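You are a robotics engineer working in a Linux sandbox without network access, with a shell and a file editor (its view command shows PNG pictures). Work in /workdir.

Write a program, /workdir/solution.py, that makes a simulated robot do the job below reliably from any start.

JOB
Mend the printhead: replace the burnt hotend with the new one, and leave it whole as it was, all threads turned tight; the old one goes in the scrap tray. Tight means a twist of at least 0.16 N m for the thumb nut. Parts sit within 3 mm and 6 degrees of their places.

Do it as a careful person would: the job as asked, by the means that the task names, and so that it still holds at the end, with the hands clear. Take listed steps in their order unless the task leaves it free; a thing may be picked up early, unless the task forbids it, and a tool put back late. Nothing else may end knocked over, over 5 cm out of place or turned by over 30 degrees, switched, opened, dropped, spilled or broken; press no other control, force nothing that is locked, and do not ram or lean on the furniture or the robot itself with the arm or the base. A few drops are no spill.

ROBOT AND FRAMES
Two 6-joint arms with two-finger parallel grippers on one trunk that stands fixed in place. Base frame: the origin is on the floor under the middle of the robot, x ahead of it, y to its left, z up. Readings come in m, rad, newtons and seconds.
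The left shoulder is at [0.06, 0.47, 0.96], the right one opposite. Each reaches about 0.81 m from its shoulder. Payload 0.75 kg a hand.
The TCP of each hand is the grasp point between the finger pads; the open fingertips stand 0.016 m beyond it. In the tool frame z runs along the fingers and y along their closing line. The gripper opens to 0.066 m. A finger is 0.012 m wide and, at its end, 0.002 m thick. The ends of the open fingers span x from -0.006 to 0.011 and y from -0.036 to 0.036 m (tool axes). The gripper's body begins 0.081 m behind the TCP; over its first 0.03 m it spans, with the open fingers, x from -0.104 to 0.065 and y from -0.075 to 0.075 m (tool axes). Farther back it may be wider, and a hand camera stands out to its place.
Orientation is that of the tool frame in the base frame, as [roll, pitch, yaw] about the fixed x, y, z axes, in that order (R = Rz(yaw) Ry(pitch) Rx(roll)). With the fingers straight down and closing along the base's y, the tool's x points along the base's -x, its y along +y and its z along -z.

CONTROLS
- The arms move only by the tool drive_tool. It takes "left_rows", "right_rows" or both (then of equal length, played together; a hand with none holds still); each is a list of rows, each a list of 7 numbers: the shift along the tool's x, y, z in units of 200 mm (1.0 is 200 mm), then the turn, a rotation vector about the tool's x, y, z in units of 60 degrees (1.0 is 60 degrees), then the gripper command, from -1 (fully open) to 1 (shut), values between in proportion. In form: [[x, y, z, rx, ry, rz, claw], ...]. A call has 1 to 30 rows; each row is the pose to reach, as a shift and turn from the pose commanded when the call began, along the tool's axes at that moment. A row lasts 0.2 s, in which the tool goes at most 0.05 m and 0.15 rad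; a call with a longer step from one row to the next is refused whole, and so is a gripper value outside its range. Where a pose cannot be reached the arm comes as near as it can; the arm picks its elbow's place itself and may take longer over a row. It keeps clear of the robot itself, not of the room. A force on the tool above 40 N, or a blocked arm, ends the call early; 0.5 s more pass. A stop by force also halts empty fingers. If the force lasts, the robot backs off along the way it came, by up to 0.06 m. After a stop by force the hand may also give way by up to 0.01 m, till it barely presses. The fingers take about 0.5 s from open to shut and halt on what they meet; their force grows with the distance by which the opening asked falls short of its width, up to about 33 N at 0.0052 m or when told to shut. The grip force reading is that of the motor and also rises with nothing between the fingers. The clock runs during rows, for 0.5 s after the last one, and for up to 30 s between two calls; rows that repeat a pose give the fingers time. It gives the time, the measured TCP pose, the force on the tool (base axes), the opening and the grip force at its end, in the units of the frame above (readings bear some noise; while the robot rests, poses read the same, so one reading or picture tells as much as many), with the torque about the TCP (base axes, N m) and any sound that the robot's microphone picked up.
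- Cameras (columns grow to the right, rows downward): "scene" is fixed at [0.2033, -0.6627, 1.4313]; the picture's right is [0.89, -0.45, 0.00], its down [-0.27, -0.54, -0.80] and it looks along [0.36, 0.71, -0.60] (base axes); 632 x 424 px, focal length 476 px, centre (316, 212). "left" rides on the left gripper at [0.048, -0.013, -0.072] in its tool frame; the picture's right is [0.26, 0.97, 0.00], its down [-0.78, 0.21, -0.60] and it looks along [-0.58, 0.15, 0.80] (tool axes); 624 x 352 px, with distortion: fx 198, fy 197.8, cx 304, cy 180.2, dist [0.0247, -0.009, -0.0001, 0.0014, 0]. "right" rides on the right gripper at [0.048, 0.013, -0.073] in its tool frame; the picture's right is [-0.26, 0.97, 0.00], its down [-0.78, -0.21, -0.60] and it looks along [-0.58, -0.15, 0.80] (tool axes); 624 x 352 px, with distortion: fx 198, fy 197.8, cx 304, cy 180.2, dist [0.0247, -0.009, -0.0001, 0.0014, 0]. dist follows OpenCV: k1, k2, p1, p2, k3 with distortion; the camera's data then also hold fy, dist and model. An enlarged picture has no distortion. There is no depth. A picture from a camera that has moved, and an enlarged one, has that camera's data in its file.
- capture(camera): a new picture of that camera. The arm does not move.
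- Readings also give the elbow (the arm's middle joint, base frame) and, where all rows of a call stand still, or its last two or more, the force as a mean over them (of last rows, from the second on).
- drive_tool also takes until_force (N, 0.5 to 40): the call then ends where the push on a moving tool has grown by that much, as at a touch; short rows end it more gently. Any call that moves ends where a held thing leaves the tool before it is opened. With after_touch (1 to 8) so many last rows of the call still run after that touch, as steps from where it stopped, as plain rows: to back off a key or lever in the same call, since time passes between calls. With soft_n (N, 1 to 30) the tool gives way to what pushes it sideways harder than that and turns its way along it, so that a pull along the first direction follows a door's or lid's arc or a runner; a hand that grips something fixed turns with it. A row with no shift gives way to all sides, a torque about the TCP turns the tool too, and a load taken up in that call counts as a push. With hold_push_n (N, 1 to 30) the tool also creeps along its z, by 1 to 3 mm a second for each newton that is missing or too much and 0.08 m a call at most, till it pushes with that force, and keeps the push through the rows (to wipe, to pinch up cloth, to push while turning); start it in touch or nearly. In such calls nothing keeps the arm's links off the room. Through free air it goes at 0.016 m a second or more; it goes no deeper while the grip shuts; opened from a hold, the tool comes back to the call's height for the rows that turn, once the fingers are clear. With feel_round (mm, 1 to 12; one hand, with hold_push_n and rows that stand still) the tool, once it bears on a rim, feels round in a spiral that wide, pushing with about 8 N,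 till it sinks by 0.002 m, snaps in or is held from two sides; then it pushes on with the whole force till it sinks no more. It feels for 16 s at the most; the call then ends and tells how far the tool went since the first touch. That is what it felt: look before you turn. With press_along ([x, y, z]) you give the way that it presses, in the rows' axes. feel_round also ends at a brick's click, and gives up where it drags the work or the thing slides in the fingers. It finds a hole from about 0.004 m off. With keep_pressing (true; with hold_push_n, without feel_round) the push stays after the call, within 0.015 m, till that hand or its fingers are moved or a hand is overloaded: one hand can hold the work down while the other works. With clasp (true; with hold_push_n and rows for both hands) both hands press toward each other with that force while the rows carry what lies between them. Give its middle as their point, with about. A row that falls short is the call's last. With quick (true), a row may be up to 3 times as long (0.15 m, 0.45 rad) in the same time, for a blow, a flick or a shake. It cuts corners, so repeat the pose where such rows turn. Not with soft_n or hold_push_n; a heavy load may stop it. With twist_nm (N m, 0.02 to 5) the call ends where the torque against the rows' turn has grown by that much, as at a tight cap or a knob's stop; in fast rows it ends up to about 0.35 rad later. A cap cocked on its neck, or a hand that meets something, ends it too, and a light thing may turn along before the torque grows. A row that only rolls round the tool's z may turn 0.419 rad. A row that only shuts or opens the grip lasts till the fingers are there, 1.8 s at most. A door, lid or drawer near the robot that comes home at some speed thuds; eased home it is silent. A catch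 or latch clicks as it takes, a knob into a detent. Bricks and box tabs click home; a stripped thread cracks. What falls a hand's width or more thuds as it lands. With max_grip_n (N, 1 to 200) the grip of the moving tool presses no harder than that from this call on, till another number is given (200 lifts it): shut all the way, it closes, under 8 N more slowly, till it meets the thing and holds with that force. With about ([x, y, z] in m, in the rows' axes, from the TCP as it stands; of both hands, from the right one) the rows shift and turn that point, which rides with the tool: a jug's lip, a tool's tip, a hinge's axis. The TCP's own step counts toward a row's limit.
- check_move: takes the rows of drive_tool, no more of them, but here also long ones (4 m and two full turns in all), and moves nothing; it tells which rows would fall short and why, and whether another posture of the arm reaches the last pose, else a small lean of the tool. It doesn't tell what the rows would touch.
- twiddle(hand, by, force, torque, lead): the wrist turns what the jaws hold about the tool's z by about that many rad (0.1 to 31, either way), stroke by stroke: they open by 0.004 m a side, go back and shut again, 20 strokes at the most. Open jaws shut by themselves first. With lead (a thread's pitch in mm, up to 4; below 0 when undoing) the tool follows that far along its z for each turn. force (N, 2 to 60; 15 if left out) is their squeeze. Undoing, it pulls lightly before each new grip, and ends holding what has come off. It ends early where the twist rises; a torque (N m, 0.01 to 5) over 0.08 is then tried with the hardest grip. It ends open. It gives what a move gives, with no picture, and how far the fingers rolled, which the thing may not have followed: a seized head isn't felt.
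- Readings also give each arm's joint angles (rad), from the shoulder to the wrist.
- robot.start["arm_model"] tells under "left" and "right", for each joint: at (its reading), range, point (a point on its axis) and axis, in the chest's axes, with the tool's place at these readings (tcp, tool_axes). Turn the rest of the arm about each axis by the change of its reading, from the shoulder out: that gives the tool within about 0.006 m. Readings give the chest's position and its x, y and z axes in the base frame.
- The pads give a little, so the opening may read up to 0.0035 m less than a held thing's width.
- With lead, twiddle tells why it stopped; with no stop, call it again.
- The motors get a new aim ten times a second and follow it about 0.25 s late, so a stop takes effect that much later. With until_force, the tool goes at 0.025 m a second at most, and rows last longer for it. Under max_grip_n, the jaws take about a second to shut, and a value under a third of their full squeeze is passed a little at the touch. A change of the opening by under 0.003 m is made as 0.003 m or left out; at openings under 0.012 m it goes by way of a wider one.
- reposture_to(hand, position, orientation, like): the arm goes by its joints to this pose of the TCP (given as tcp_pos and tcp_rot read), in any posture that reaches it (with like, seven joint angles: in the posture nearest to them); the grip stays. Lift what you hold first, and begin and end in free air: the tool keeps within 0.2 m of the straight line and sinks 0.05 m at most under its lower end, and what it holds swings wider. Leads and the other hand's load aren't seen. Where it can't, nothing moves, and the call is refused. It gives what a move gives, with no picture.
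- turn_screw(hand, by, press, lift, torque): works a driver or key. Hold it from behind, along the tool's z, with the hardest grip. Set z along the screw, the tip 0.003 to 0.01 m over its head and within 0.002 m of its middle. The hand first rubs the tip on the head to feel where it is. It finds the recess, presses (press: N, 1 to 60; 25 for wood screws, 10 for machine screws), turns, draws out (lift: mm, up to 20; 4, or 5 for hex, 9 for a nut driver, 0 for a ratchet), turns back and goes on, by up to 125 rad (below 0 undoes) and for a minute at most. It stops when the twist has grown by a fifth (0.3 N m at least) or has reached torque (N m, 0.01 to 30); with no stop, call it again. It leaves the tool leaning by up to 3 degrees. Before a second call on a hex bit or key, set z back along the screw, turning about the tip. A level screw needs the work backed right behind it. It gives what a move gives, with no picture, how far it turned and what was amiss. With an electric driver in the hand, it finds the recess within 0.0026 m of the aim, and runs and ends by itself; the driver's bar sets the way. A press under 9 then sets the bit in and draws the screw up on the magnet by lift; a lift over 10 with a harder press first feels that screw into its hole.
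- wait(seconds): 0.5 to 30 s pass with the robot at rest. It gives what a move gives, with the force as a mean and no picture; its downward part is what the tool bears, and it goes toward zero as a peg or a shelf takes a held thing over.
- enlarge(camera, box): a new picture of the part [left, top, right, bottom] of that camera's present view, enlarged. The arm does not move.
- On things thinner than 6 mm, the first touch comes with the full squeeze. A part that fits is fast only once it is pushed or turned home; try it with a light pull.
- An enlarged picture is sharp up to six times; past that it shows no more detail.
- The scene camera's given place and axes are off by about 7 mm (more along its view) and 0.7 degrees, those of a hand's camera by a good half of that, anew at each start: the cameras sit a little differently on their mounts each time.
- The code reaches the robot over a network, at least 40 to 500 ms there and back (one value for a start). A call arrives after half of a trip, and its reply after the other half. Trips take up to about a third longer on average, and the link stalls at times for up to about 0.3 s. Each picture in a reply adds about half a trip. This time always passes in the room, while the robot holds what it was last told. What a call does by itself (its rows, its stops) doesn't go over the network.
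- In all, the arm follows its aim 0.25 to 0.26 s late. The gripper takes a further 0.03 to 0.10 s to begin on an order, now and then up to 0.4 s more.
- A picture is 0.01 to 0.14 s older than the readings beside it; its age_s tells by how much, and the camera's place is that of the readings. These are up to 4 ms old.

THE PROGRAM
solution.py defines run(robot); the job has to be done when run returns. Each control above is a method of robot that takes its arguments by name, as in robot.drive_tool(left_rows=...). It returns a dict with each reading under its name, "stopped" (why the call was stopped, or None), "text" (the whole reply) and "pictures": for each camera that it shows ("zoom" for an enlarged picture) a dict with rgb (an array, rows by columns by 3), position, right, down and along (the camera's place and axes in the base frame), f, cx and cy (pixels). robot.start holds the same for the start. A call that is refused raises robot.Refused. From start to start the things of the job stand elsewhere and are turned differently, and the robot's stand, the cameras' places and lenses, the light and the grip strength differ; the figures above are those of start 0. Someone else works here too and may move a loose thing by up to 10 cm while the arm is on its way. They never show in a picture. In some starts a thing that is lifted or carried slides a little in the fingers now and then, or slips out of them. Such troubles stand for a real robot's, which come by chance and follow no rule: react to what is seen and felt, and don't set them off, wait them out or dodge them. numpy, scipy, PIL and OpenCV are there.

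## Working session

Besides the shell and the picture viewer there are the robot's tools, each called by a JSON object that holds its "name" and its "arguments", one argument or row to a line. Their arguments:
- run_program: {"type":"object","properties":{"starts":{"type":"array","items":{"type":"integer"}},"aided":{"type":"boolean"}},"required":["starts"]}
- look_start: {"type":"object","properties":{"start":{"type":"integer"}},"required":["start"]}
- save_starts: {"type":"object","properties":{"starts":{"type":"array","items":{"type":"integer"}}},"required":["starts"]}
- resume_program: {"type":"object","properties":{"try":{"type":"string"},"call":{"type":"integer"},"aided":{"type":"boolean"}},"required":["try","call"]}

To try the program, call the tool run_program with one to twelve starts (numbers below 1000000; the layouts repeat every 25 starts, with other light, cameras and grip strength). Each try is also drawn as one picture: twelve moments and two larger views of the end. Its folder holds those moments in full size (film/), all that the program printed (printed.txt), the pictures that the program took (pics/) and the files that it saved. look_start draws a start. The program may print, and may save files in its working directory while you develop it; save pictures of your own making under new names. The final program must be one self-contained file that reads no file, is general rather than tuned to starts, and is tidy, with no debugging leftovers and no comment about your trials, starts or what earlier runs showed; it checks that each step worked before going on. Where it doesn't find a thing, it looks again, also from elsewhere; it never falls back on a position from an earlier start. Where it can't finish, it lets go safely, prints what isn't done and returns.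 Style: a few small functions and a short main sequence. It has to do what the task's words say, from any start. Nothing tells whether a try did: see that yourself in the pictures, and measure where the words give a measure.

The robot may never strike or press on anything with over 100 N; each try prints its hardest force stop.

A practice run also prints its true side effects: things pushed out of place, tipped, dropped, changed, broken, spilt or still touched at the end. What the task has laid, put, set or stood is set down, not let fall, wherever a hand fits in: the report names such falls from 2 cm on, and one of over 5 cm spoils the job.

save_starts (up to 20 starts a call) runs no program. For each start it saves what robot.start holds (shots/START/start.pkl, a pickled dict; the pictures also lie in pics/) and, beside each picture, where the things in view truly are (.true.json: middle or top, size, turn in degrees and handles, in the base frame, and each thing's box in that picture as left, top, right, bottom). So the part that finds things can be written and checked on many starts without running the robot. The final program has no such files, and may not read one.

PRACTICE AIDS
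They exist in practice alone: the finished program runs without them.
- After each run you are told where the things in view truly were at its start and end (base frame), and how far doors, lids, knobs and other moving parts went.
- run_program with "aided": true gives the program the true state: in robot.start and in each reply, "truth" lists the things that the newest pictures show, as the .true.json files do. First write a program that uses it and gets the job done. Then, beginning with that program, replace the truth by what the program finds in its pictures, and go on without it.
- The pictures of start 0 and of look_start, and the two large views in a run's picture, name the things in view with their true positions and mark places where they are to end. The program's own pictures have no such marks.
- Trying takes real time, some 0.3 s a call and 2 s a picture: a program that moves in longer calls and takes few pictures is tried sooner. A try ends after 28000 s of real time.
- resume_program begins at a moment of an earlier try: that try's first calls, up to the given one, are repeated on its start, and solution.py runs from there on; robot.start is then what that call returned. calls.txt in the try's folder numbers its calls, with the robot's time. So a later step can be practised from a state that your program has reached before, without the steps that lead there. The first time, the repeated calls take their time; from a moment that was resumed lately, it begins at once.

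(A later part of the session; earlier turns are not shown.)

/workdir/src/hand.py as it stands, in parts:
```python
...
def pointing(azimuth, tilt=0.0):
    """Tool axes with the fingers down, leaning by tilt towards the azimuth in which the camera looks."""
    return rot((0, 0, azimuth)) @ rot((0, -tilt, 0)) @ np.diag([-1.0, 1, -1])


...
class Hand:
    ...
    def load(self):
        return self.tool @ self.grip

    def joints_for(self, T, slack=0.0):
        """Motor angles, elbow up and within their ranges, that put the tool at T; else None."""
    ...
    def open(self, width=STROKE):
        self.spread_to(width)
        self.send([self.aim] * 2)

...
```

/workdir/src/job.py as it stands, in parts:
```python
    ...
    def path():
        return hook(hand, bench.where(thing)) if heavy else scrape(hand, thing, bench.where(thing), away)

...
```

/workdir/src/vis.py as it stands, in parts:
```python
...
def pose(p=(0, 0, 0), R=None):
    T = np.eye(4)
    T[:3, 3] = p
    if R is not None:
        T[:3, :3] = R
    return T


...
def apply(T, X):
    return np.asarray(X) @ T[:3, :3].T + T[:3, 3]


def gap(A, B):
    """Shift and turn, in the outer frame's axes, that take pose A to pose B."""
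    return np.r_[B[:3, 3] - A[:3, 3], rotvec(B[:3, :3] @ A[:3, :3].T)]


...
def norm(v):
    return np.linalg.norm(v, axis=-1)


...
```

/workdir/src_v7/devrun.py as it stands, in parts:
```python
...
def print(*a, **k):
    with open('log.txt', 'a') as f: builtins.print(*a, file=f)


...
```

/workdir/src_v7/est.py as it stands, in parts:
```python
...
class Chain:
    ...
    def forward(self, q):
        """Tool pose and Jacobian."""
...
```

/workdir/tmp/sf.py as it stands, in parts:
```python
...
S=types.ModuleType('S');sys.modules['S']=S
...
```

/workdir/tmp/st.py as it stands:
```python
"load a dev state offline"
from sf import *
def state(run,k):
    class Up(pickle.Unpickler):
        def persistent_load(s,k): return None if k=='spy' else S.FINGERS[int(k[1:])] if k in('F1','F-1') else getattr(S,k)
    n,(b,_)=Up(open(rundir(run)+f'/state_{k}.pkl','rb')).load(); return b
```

```bash
cd /workdir/tmp && cat > gauge.py <<'E'
from st import *
for d in sorted(glob.glob('/workdir/runs/039_start*')+glob.glob('/workdir/runs/04?_start*')):
    import os
    if not os.path.exists(d+'/state_6.pkl'): continue
    try: b=state(d,6)
    except Exception as e: print(d,e); continue
    L=pickle.load(open(d+'/log.pkl','rb')); n0=[int(l.split()[4]) for l in open(d+'/log.txt') if l.startswith('== checkpoint 6')][0]
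    tr={}
    for n,name,k,r in L:
        if n<=n0:
            for t in r.get('truth') or []: tr[t['name']]=t
    out=[]
    for h,th,c,nm in ((b.left,b.stand,(0.01,0,0),'print head stand'),(b.right,b.tray,(0,0,0),'scrap tray')):
        p=S.apply(b.belief[th],c)[:2]; t=np.array((tr[nm].get('centre') or tr[nm]['top'])[:2]); s=h.chain.point[0][:2]
        da=np.arctan2(*(t-s)[::-1])-np.arctan2(*(p-s)[::-1]); off=b.belief[h.offset].copy(); off[0]+=da*h.chain.axis[0,2]
        T=S.pose((*t,0.8),S.pointing(np.arctan2(*(t-s)[::-1]))); q=h.joints_for(T)
        e=S.gap(h.chain.forward(q)[0],h.chain.forward(q+off)[0]) if q is not None else np.zeros(6)
        out.append(f"{h.side[0]} da {da*1e3:5.0f} dr {(S.norm(t-s)-S.norm(p-s))*1e3:4.0f} off {np.round(off*1e3).astype(int)!s:32} tcp {np.round(e[:3]*1e3).astype(int)!s:14}")
    print(d[-11:],*out)
E
python3 gauge.py
```

```text
039_start11 l da     3 dr    5 off [-1 -3  7  0 11 12]              tcp [-4  1 -1]     r da    10 dr   -2 off [ 11  11   3 -18 -24  -4]        tcp [0 0 0]       
039_start17 l da    -7 dr   -1 off [  8  -1   4 -25 -12 -30]        tcp [1 0 0]        r da    -5 dr    3 off [ -2  14   0  20  -7 -79]        tcp [0 0 0]       
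039_start18 l da    -1 dr    4 off [  2   3  -5 -12  23   2]        tcp [-3  2  0]     r da    40 dr   -3 off [ 40  16  -4 -95 -38 -70]        tcp [0 0 0]       
039_start19 l da     8 dr    3 off [-12   0   2  33  11 -29]        tcp [-3  1 -1]     r da    -5 dr    8 off [-5 14  3  8 27 17]              tcp [0 0 0]       
039_start20 l da    -8 dr   -5 off [  7   1   0  -9 -27  -8]        tcp [ 4 -4 -1]     r da    19 dr   -7 off [ 25  11   8 -54 -60  13]        tcp [0 0 0]       
039_start21 l da    -5 dr    4 off [  5   0   2 -15  20 -49]        tcp [-4  2 -1]     r da     2 dr   -1 off [  5  14  -2   5 -20 -25]        tcp [0 0 0]       
039_start22 l da    22 dr   -8 off [-27   3  -7  72 -29   5]        tcp [7 0 0]        r da    -7 dr   -5 off [ -5   9   9  33 -54 -77]        tcp [ 6  5 -8]    
039_start23 l da    -6 dr    7 off [  8  -1   4 -17  22  -7]        tcp [-6 -1  0]     r da     6 dr   -4 off [  7  17  -6  -7 -27 -28]        tcp [0 0 0]       
039_start24 l da    -4 dr   10 off [  9  -4  10 -42  30  61]        tcp [-8  5 -1]     r da   -12 dr    0 off [-10   9  10  33 -28 -12]        tcp [0 0 0]       
/039_start8 l da     6 dr   -5 off [ -7  -3   8  25 -29   9]        tcp [ 3 -1 -1]     r da    22 dr    0 off [ 25   9  11 -55 -27  28]        tcp [0 0 0]       
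040_start25 l da     5 dr   -1 off [  -8   -2    3   14   -3 -100]  tcp [0 1 0]        r da    10 dr    9 off [  8  20  -9 -16  40 -30]        tcp [0 0 0]       
040_start26 l da   -14 dr    1 off [ 15   1   1 -46   3   7]        tcp [-1  0 -1]     r da   -17 dr    5 off [-16   8  12  42  -2 -38]        tcp [0 0 0]       
040_start27 l da     7 dr   -4 off [ -7   7 -10  18 -14   2]        tcp [ 5  0 -1]     r da    -2 dr   -0 off [  0  11   5  11 -22 -36]        tcp [0 0 0]       
040_start28 l da   -19 dr    1 off [ 21  -9  19 -45 -20  69]        tcp [-2 -2  0]     r da   -19 dr    4 off [-16   6  16  43  -6  14]        tcp [0 0 0]       
040_start29 l da     4 dr   -5 off [  0   8 -15  14 -14  21]        tcp [ 6 -5  0]     r da    12 dr   -7 off [ 15   8   6 -25 -58 -31]        tcp [0 0 0]       
040_start30 l da    12 dr   -7 off [ -9   2  -5  36 -34  10]        tcp [ 7 -5  0]     r da    33 dr    3 off [ 34  15  -5 -82  -8  19]        tcp [0 0 0]       
040_start31 l da    -8 dr   11 off [  9  -2   6 -49  52  -1]        tcp [-10   8  -1]  r da    26 dr    5 off [ 25  10  10 -58  -3 -86]        tcp [0 0 0]       
040_start32 l da    15 dr    4 off [-19  -4  10  42  19   0]        tcp [-6  4 -1]     r da    -9 dr  -28 off [-12  10  -4  -4 -58 -17]        tcp [0 0 0]       
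040_start33 l da     8 dr   -4 off [ -9  -3   6  27 -23   9]        tcp [ 3 -1  0]     r da    25 dr    0 off [ 26  10   6 -58 -22  30]        tcp [0 0 0]       
040_start34 l da    -3 dr    2 off [  6   6   8 -23  -9   0]        tcp [-2  2 -5]     r da   -14 dr   18 off [-18   1  13  36  38 -22]        tcp [0 0 0]       
040_start35 l da    -3 dr   -2 off [  2   0   2  -1 -14  13]        tcp [ 2 -2 -1]     r da    -2 dr    4 off [ -1   9  10   9  -4 -84]        tcp [0 0 0]       
040_start36 l da     4 dr    5 off [ -2  -1   5   0  13 -15]        tcp [-4  2 -1]     r da     8 dr   -1 off [ 10  12   2 -15 -23  -8]        tcp [0 0 0]       
041_start27 l da     5 dr   -3 off [ -6   5  -6  18 -14   6]        tcp [ 4 -1 -1]     r da    -2 dr   -0 off [  0  12   2  10 -22 -35]        tcp [0 0 0]       
041_start34 l da    -6 dr    1 off [  7   4  -6 -22   9 -12]        tcp [0 0 0]        r da    -7 dr    4 off [ -5  14  -1  19   5 -16]        tcp [0 0 0]       
041_start37 l da    -3 dr    1 off [  5   4  -4 -17   6  21]        tcp [ 0  0 -1]     r da     5 dr   -3 off [  8  12   3  -8 -38 -19]        tcp [ 4  4 -9]    
041_start38 l da    -9 dr    5 off [  9   3   0 -33  20 -35]        tcp [-4  3 -1]     r da    -6 dr   12 off [  -7   12   -8   18   34 -109]  tcp [-7 -2 -5]    
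041_start39 l da    -7 dr    4 off [  8  -5  11 -21  -4 -83]        tcp [-3  0 -1]     r da   -32 dr    6 off [-28   8   4  80   9  -7]        tcp [0 0 0]       
041_start40 l da    -9 dr   -3 off [  9   1   1 -20  -8  51]        tcp [ 1 -1  0]     r da     4 dr    2 off [  5   5  16  -9 -21 -36]        tcp [ 0  2 -8]    
041_start41 l da   -63 dr   -1 off [  50    4   -3 -121   -8  -42]  tcp [ 0 -4 -2]     r da    -7 dr    4 off [ -3   8   9  19  -8 -25]        tcp [0 0 0]       
041_start48 l da    -6 dr    6 off [  8  -2   7 -18  21   0]        tcp [-6 -1 -1]     r da    -0 dr   11 off [   0    1   15    2    9 -132]  tcp [0 0 0]       
041_start52 l da     5 dr   -2 off [ -7  -2   4  16 -17  17]        tcp [2 0 0]        r da    -3 dr    0 off [  0   7  13  14 -29 -30]        tcp [0 0 0]       
041_start58 l da     7 dr   -3 off [ -7  -2   4  25 -22 -11]        tcp [ 3 -1  0]     r da    23 dr    0 off [ 25  12   3 -58 -16  26]        tcp [0 0 0]       
041_start61 l da     5 dr    4 off [-4 -2  5 -1 10 -9]              tcp [-3  3  0]     r da     8 dr   -2 off [ 10  13   3 -14 -29   2]        tcp [0 0 0]       
```

```bash
cd /workdir && cat > tmp/lg2.py <<'E'
import pickle,sys,glob,numpy as np
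L=pickle.load(open(glob.glob(f'/workdir/runs/{sys.argv[1]}')[0]+'/log.pkl','rb')); a,b=map(int,sys.argv[2:4])
for n,name,k,r in L:
    if a<=n<=b and name=='drive_tool' and 'left_rows' in k:
        s='left'; tr=r.get('truth') or []
        st=[(*t['centre'][:2],t['yaw']) for t in tr if 'stand' in t['name']]
        p=np.array(r[s+'_tcp_pos'])
        nut=min([t for t in tr if 'nut' in t['name']],key=lambda t:np.linalg.norm(np.array(t['centre'])[:2]-p[:2]),default=None)
        print(n,len(k[s+'_rows']),round(k[s+'_rows'][-1][6],1),np.round(p*1e3,1),'j6',r[s+'_joint angles'][6],'op',r[s+'_opening'],r[s+'_grip_force'],'F',r[s+'_wrist_force'],'Mz',r[s+'_wrist_torque'][2],(r['stopped'] or '')[11:52],*st,nut and (nut['centre'],nut['yaw']))
E
python3 tmp/lg2.py 041_start27 512 548; echo; python3 tmp/lg2.py 041_start37 455 480
```

```text
512 15 1.0 [492.7 440.3 839.7] j6 -2.751 op 0.0227 12.0 F [3.6, -1.0, 0.5] Mz 0.05  (0.516, 0.412, -83.0) ([0.492, 0.44, 0.825], 12.0)
513 15 -0.0 [492.8 440.8 839.8] j6 2.822 op 0.0338 0.0 F [5.0, 0.2, -0.7] Mz 0.01  (0.516, 0.412, -83.0) ([0.492, 0.44, 0.825], 12.0)
514 5 -0.0 [493.3 438.9 838.1] j6 2.826 op 0.0338 0.1 F [-2.8, 0.1, -1.9] Mz 0.02  (0.516, 0.412, -83.0) ([0.492, 0.44, 0.825], 12.0)
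515 5 -0.0 [493.4 439.7 839.7] j6 2.827 op 0.0338 0.0 F [0.6, 0.4, -1.8] Mz -0.01  (0.516, 0.412, -83.0) ([0.492, 0.44, 0.825], 12.0)
516 5 -0.0 [494.2 440.8 839.6] j6 2.817 op 0.0338 0.1 F [6.4, -0.8, -1.1] Mz -0.02  (0.516, 0.412, -83.0) ([0.492, 0.44, 0.825], 12.0)
517 15 1.0 [493.2 441.  838.7] j6 -2.754 op 0.0223 12.7 F [1.5, 0.0, 0.5] Mz 0.01  (0.515, 0.413, -83.0) ([0.492, 0.44, 0.824], 54.0)
518 15 -0.0 [493.9 441.7 838.9] j6 2.827 op 0.0335 0.0 F [1.5, -0.7, -0.5] Mz -0.01  (0.515, 0.413, -83.0) ([0.492, 0.44, 0.824], 53.0)
519 5 -0.0 [493.3 440.5 839.1] j6 2.829 op 0.0335 0.0 F [-2.8, 0.5, -1.8] Mz 0.02  (0.515, 0.413, -83.0) ([0.492, 0.44, 0.824], 53.0)
520 15 1.0 [493.1 441.9 838.7] j6 -2.756 op 0.0223 12.5 F [-0.7, 1.7, -0.9] Mz -0.01  (0.515, 0.414, -83.0) ([0.492, 0.441, 0.823], 96.0)
521 15 -0.0 [493.1 441.1 838.9] j6 2.813 op 0.0346 0.0 F [2.2, -0.4, -1.0] Mz -0.01  (0.515, 0.414, -83.0) ([0.492, 0.441, 0.823], 96.0)
522 5 -0.0 [493.4 440.8 837.6] j6 2.813 op 0.0346 0.1 F [3.9, -0.2, -2.7] Mz 0.02  (0.515, 0.414, -83.0) ([0.492, 0.441, 0.823], 96.0)
523 15 1.0 [492.2 442.1 837.2] j6 -2.756 op 0.0223 12.8 F [-0.4, 0.2, -0.6] Mz 0.02  (0.514, 0.414, -83.0) ([0.49, 0.441, 0.823], 140.0)
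524 15 -0.0 [493.2 441.9 837.7] j6 2.813 op 0.0346 0.2 F [1.9, -0.2, -0.6] Mz 0.01  (0.514, 0.414, -83.0) ([0.49, 0.441, 0.823], 139.0)
525 5 -0.0 [494.1 440.3 836.5] j6 2.817 op 0.0346 0.1 F [1.2, -0.3, -0.9] Mz 0.04  (0.514, 0.414, -83.0) ([0.49, 0.441, 0.823], 139.0)
526 15 1.0 [493.7 442.8 836.1] j6 -2.754 op 0.022 15.8 F [-4.4, 2.0, -2.2] Mz 0.01  (0.513, 0.414, -82.0) ([0.489, 0.441, 0.822], -177.0)
527 15 -0.0 [493.3 441.9 836. ] j6 2.819 op 0.0338 0.1 F [2.0, -0.3, -1.6] Mz 0.03  (0.513, 0.414, -82.0) ([0.489, 0.441, 0.822], -174.0)
528 5 -0.0 [493.5 441.3 836.1] j6 2.824 op 0.0338 0.1 F [3.7, -0.2, -2.3] Mz 0.01  (0.513, 0.414, -82.0) ([0.489, 0.441, 0.822], -174.0)
529 15 1.0 [497.3 444.1 838. ] j6 -2.758 op 0.0 25.5 F [1.9, -0.5, -0.2] Mz -0.01 row 15 (left hand): the held thing left t (0.509, 0.414, -78.0) ([0.483, 0.439, 0.821], -60.0)
530 9 -0.0 [494.3 450.2 838.6] j6 0.476 op 0.0324 0.0 F [-6.7, 4.2, 10.4] Mz -0.35  (0.531, 0.394, -80.0) ([0.506, 0.42, 0.821], -62.0)
531 5 -0.0 [495.4 450.9 839.1] j6 0.466 op 0.0331 0.1 F [-10.5, 5.1, 0.2] Mz -0.09  (0.531, 0.394, -80.0) ([0.506, 0.42, 0.821], -63.0)
532 5 -0.0 [495.2 450.9 838.9] j6 0.469 op 0.0328 0.1 F [-11.6, 7.3, -0.1] Mz -0.1  (0.531, 0.394, -80.0) ([0.506, 0.42, 0.821], -63.0)
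533 5 -0.0 [495.3 450.8 838.9] j6 0.471 op 0.0328 0.2 F [-9.5, 7.2, 2.2] Mz -0.06  (0.531, 0.394, -80.0) ([0.506, 0.42, 0.821], -63.0)
534 5 -0.0 [495.3 450.6 838.6] j6 0.473 op 0.032 0.0 F [-2.4, 8.5, 8.3] Mz -0.03  (0.531, 0.394, -80.0) ([0.506, 0.42, 0.821], -63.0)
535 5 -0.0 [495.1 450.6 838.6] j6 0.478 op 0.0324 0.0 F [-6.7, 9.6, 6.5] Mz -0.02  (0.531, 0.394, -80.0) ([0.506, 0.42, 0.821], -63.0)
536 5 -0.0 [495.3 450.5 838.8] j6 0.485 op 0.032 0.0 F [-4.4, 11.7, 8.6] Mz -0.01  (0.531, 0.394, -80.0) ([0.506, 0.42, 0.821], -63.0)
537 5 -0.0 [495.3 450.4 838.7] j6 0.478 op 0.032 0.0 F [-0.7, 11.1, 8.0] Mz -0.12  (0.531, 0.394, -80.0) ([0.506, 0.42, 0.821], -62.0)
538 5 -0.0 [494.8 445.4 838.9] j6 0.487 op 0.0331 0.0 F [-5.7, 7.4, 0.2] Mz -0.07  (0.531, 0.389, -79.0) ([0.506, 0.414, 0.821], -61.0)
539 5 -0.0 [494.7 440.7 838.8] j6 0.485 op 0.0328 0.1 F [-5.0, 8.3, 3.1] Mz 0.07  (0.532, 0.385, -78.0) ([0.506, 0.41, 0.821], -60.0)
541 2 -0.0 [495.  440.2 838.8] j6 0.417 op 0.0331 0.1 F [-7.8, 7.8, 1.7] Mz -0.01  (0.531, 0.385, -77.0) ([0.505, 0.409, 0.821], -59.0)
542 5 -0.0 [505.5 416.1 838.9] j6 0.466 op 0.032 0.0 F [-3.9, 12.3, 7.0] Mz 0.05  (0.541, 0.361, -76.0) ([0.515, 0.385, 0.821], -58.0)
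543 5 -0.0 [505.8 415.6 838.7] j6 0.459 op 0.0317 0.1 F [-5.4, 12.8, 11.4] Mz -0.11  (0.541, 0.361, -76.0) ([0.515, 0.385, 0.821], -58.0)
544 5 -0.0 [506.  415.5 838.7] j6 0.464 op 0.0313 0.1 F [-2.0, 12.9, 16.8] Mz 0.02  (0.542, 0.361, -76.0) ([0.515, 0.385, 0.821], -58.0)
545 5 -0.0 [506.6 408.8 838. ] j6 0.464 op 0.032 0.1 F [1.6, 9.0, 13.0] Mz 0.03  (0.543, 0.354, -75.0) ([0.516, 0.378, 0.821], -57.0)
546 5 -0.0 [506.5 409.  838.1] j6 0.459 op 0.0328 0.2 F [-9.0, 10.4, 8.5] Mz -0.07  (0.543, 0.354, -75.0) ([0.516, 0.378, 0.821], -57.0)
547 5 -0.0 [506.4 408.9 837.9] j6 0.464 op 0.0324 0.1 F [-6.8, 8.9, 12.2] Mz -0.09  (0.543, 0.354, -75.0) ([0.516, 0.378, 0.821], -57.0)
548 5 -0.0 [506.4 409.  837.8] j6 0.461 op 0.0324 0.0 F [-1.2, 7.7, 14.8] Mz -0.07  (0.543, 0.354, -75.0) ([0.516, 0.378, 0.821], -57.0)

455 15 1.0 [452.2 392.3 837.1] j6 -2.78 op 0.0225 13.0 F [0.8, -1.0, -0.2] Mz 0.07  (0.464, 0.358, -103.0) ([0.452, 0.392, 0.822], 134.0)
456 15 -0.0 [452.5 392.4 837.5] j6 2.796 op 0.0345 0.1 F [0.6, 0.4, -1.0] Mz -0.01  (0.464, 0.358, -103.0) ([0.452, 0.392, 0.822], 134.0)
457 5 -0.0 [453.  391.8 835.5] j6 2.8 op 0.0345 0.0 F [5.2, 0.0, 0.6] Mz 0.0  (0.464, 0.358, -103.0) ([0.452, 0.392, 0.822], 134.0)
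458 5 -0.0 [452.7 392.  835.9] j6 2.793 op 0.0345 0.0 F [3.3, -0.7, -0.1] Mz 0.03  (0.464, 0.358, -103.0) ([0.452, 0.392, 0.822], 134.0)
459 15 1.0 [456.1 394.9 836.6] j6 -2.779 op 0.0132 7.9 F [6.9, 0.6, 0.1] Mz 0.04  (0.459, 0.36, -99.0) ([0.444, 0.393, 0.821], -111.0)
460 2 0.2 [456.2 394.4 836.8] j6 -2.782 op 0.0248 0.0 F [-4.1, 0.5, -0.5] Mz -0.03  (0.458, 0.36, -99.0) ([0.444, 0.393, 0.821], -111.0)
461 7 0.2 [456.  394.3 879.8] j6 -2.782 op 0.0248 0.0 F [0.5, 0.6, -2.0] Mz -0.02  (0.458, 0.36, -99.0) ([0.444, 0.393, 0.821], -111.0)
462 2 -1.0 [456.  394.4 879.9] j6 -2.782 op 0.0655 0.2 F [4.1, -1.0, 1.5] Mz 0.0  (0.458, 0.36, -99.0) ([0.444, 0.393, 0.821], -111.0)
465 21 -0.5 [453.1 391.7 869.5] j6 -0.19 op 0.0495 0.1 F [2.5, -0.1, 3.0] Mz -0.01  (0.458, 0.36, -99.0) ([0.444, 0.393, 0.821], -111.0)
466 16 -0.5 [452.2 390.9 863.6] j6 1.501 op 0.0495 0.1 F [0.0, 0.2, -1.4] Mz 0.05  (0.458, 0.36, -99.0) ([0.444, 0.393, 0.821], -111.0)
468 6 -0.5 [444.3 393.4 849.3] j6 1.587 op 0.0495 0.0 F [2.9, 0.9, -0.6] Mz 0.0  (0.458, 0.36, -99.0) ([0.444, 0.393, 0.821], -111.0)
470 6 -0.5 [444.5 393.  836.5] j6 1.585 op 0.0495 0.1 F [4.0, -0.3, -0.5] Mz 0.04  (0.458, 0.36, -99.0) ([0.444, 0.393, 0.821], -111.0)
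471 5 -0.5 [444.  393.  836.6] j6 1.583 op 0.0495 0.1 F [2.9, -0.9, 1.0] Mz -0.01  (0.458, 0.36, -99.0) ([0.444, 0.393, 0.821], -111.0)
472 4 -0.0 [444.3 393.4 836.5] j6 2.796 op 0.0335 0.0 F [0.2, 0.5, -1.3] Mz 0.01  (0.458, 0.36, -99.0) ([0.444, 0.393, 0.821], -111.0)
473 15 1.0 [440.3 390.  837.3] j6 0.89 op 0.0 0.2 F [-2.4, 0.7, 0.2] Mz -0.01 row 7 (left hand): the held thing left th (0.465, 0.364, -105.0) ([0.454, 0.399, 0.821], -119.0)
474 2 -0.0 [440.1 388.9 837.2] j6 0.518 op 0.034 0.0 F [-1.2, 0.3, 0.4] Mz 0.0  (0.465, 0.364, -105.0) ([0.454, 0.399, 0.821], -119.0)
475 5 -0.0 [439.6 389.7 835. ] j6 0.517 op 0.034 0.1 F [-3.1, 0.0, -1.0] Mz -0.02  (0.465, 0.364, -105.0) ([0.454, 0.399, 0.821], -119.0)
476 5 -0.0 [440.4 390.1 835.3] j6 0.517 op 0.034 0.0 F [0.3, 0.8, 0.0] Mz 0.01  (0.465, 0.364, -105.0) ([0.454, 0.399, 0.821], -119.0)
477 5 -0.0 [441.8 391.  834.5] j6 0.517 op 0.034 0.1 F [5.8, -0.1, -1.8] Mz 0.06  (0.465, 0.364, -105.0) ([0.454, 0.399, 0.821], -119.0)
478 5 -0.0 [441.5 391.2 834.7] j6 0.517 op 0.034 0.0 F [3.1, -0.6, -2.3] Mz 0.03  (0.465, 0.364, -105.0) ([0.454, 0.399, 0.821], -119.0)
479 5 -0.0 [442.  391.1 836.3] j6 0.517 op 0.034 0.0 F [3.7, -0.6, -1.4] Mz -0.02  (0.465, 0.364, -105.0) ([0.454, 0.399, 0.821], -119.0)
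480 5 -0.0 [440.8 391.7 835.8] j6 0.517 op 0.034 0.2 F [-4.0, -0.1, -1.4] Mz -0.01  (0.465, 0.364, -105.0) ([0.454, 0.399, 0.821], -119.0)
```

```bash
cd /workdir && cat > tmp/str.py <<'E'
import pickle,sys,glob,numpy as np,re
for d in sorted(sum((glob.glob(f'/workdir/runs/{p}_start*') for p in sys.argv[1:]),[])):
    L=pickle.load(open(d+'/log.pkl','rb')); out=[];cnt=0;prev=None
    cps={int(l.split()[2]):int(l.split()[4]) for l in open(d+'/log.txt') if l.startswith('== checkpoint')}
    for n,name,k,r in L:
        if n==cps.get(15): out.append('||'); cnt=0
        if name!='drive_tool' or 'left_rows' not in k: continue
        tr=r.get('truth') or []; st=[np.array([*np.array(t['centre'][:2])*1e3,t['yaw']]) for t in tr if 'stand' in t['name']]
        if 'twist_nm' in k:
            cnt+=1
            if r['stopped'] or r['left_opening']<0.019:
                mv=(st[0]-prev).round().astype(int).tolist() if st and prev is not None else None
                out.append(f"#{cnt} j6={r['left_joint angles'][6]:.1f} {'LEFT' if r['left_opening']<0.019 else 'tw'} M{r['left_wrist_torque'][2]:.2f} {mv}")
        if st: prev=st[0]
    print(d[-11:],*out)
E
python3 tmp/str.py 039 040 041
```

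```text
039_start11 #7 j6=-1.8 tw M-0.09 [-1, -1, 0] || #7 j6=-1.7 tw M-0.08 [0, 0, 0]
039_start17 #7 j6=-1.5 tw M-0.13 [0, 0, 0] || #7 j6=-2.2 tw M-0.09 [0, 0, 0]
039_start18 #7 j6=-2.8 LEFT M0.06 [-10, -1, -6] #8 j6=2.4 tw M-0.09 [1, 0, 0] #9 j6=2.6 tw M-0.05 [-1, 1, -1] || #7 j6=-1.9 tw M0.00 [2, 1, -1]
039_start19 #7 j6=-1.9 tw M-0.09 [0, 0, 0] || #7 j6=-1.6 tw M-0.10 [0, 0, 0]
039_start20 #7 j6=-2.7 tw M-0.16 [0, 0, -1] || #7 j6=-1.5 tw M-0.18 [0, 0, 0]
039_start21 #7 j6=-2.1 tw M-0.08 [0, 0, 0] #8 j6=2.6 tw M-0.02 [0, 0, 0] || #7 j6=-1.6 tw M-0.04 [1, 1, -1]
039_start22 #7 j6=-2.0 tw M-0.08 [0, 0, 0] || #8 j6=1.8 LEFT M0.02 [0, 1, -1]
039_start23 #7 j6=-2.5 tw M-0.08 [0, 0, 0] || #7 j6=-2.1 tw M-0.14 [0, 0, 0]
039_start24 #7 j6=-1.7 tw M-0.13 [0, 0, 0] || #7 j6=-1.7 tw M-0.19 [0, 0, 0]
/039_start8 #7 j6=-2.6 tw M-0.13 [0, 0, 0] || #7 j6=-1.7 tw M-0.08 [0, 0, 0]
040_start25 #8 j6=2.7 tw M-0.06 [0, 0, 0] || #7 j6=-1.8 tw M-0.16 [1, 1, -1]
040_start26 #7 j6=-1.9 tw M-0.10 [1, 1, 1] || #7 j6=-1.5 tw M-0.09 [0, 0, 0]
040_start27 #7 j6=-1.9 tw M-0.09 [0, 0, 0] || #7 j6=-2.6 tw M-0.09 [1, 1, -1]
040_start28 #7 j6=-2.6 tw M-0.08 [0, 0, 0] || #7 j6=-2.0 tw M-0.16 [4, 2, -3]
040_start29 #7 j6=-2.6 tw M-0.11 [0, 0, 0] || #7 j6=-1.6 tw M-0.06 [0, 0, 0]
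040_start30 #7 j6=-2.8 LEFT M0.07 [-3, 0, -2] #8 j6=2.7 tw M-0.11 [0, 0, 0] || #7 j6=-1.9 tw M-0.05 [-1, 0, 0] #8 j6=2.6 tw M-0.07 [0, 0, 0]
040_start31 #7 j6=-1.6 tw M-0.10 [0, 0, 0] || #7 j6=-2.1 tw M-0.04 [0, 0, 0]
040_start32 #8 j6=-1.6 tw M-0.15 [0, 0, 0] || #7 j6=-1.7 tw M-0.07 [0, 1, 0]
040_start33 #7 j6=-2.0 tw M-0.12 [0, 0, 0] || #7 j6=-1.6 tw M-0.06 [1, 1, 0]
040_start34 #7 j6=-1.7 tw M-0.18 [0, 0, 0] || #7 j6=-2.5 tw M-0.07 [1, 0, -1]
040_start35 #7 j6=-1.8 tw M-0.08 [0, 0, 0] || #7 j6=-1.5 tw M-0.13 [0, 0, 0]
040_start36 #7 j6=-1.5 tw M-0.16 [0, 0, 0] || #7 j6=-2.0 LEFT M-0.02 [-3, 0, 2]
041_start27 #8 j6=0.4 tw M-0.20 [2, 1, -2] || #7 j6=-2.8 LEFT M-0.01 [-4, 0, 4] #8 j6=-2.8 LEFT M-0.01 [0, 0, 0] #9 j6=2.7 tw M-0.07 [0, 0, 0] #10 j6=1.7 tw M-0.07 [0, 0, 0]
041_start34 #7 j6=-2.5 tw M-0.08 [0, 0, 0] || #7 j6=-1.6 tw M-0.12 [0, 0, 0]
041_start37 #7 j6=-1.7 tw M-0.04 [0, 0, 0] || #7 j6=-2.8 LEFT M0.04 [-5, 2, 4] #8 j6=0.9 LEFT M-0.01 [7, 4, -6]
041_start38 #7 j6=-1.8 tw M-0.17 [0, 0, 0] || #7 j6=-2.5 tw M-0.09 [1, 1, -1]
041_start39 #7 j6=-2.1 tw M-0.23 [1, 1, -1] || #7 j6=-2.1 tw M-0.17 [1, 1, -1]
041_start40 #7 j6=-1.5 tw M-0.14 [0, 0, 0] || #7 j6=-2.4 tw M-0.09 [2, 2, -2]
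041_start41
041_start48 #7 j6=-1.7 tw M-0.11 [-1, 0, 0] || #7 j6=-1.3 tw M-0.14 [0, 0, -1]
041_start50
041_start52 #7 j6=-2.1 tw M-0.12 [0, 0, 0] || #7 j6=-2.0 tw M-0.05 [1, 1, -1] #8 j6=2.5 tw M-0.01 [0, 0, 0]
041_start58 #7 j6=-1.7 tw M-0.05 [0, 0, 0] #8 j6=2.6 tw M-0.11 [0, 0, 0] || #7 j6=-2.6 tw M-0.10 [0, 0, 0]
041_start61 #7 j6=-2.2 tw M-0.13 [0, 0, -1] || #7 j6=-2.1 tw M0.02 [-1, 1, 1]
```

```bash
cd /workdir; ls; wc -l src/*.py; cat b.sh r.sh; cp -r src src_v8
```

```text
b.sh
pics
r.sh
runs
shots
solution.py
src
src_v1
src_v2
src_v3
src_v4
src_v5
src_v6
src_v7
start0
tmp
   273 src/bench.py
     2 src/cfg.py
    70 src/dev.py
   194 src/devrun.py
    93 src/est.py
   341 src/hand.py
   554 src/job.py
   115 src/parts.py
   322 src/vis.py
    24 src/x1.py
    32 src/x10.py
    35 src/x11.py
    36 src/x12.py
    23 src/x13.py
    26 src/x14.py
    25 src/x15.py
    25 src/x16.py
    23 src/x2.py
    27 src/x3.py
    16 src/x4.py
    25 src/x5.py
    37 src/x6.py
    34 src/x7.py
    41 src/x8.py
    33 src/x9.py
  2426 total
#!/bin/bash
cd /workdir; cat src/vis.py src/est.py src/parts.py src/hand.py src/bench.py src/job.py "$@" > solution.py; python3 -c "import solution"
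#!/bin/bash
# r.sh [state.pkl|-] [last]
cd /workdir; R=None; [ -n "$1" ] && [ "$1" != "-" ] && R="'/workdir/runs/$1'"; echo -e "\nRESUME, LAST = $R, ${2:-None}" > src/cfg.py; ./b.sh src/devrun.py src/cfg.py
```

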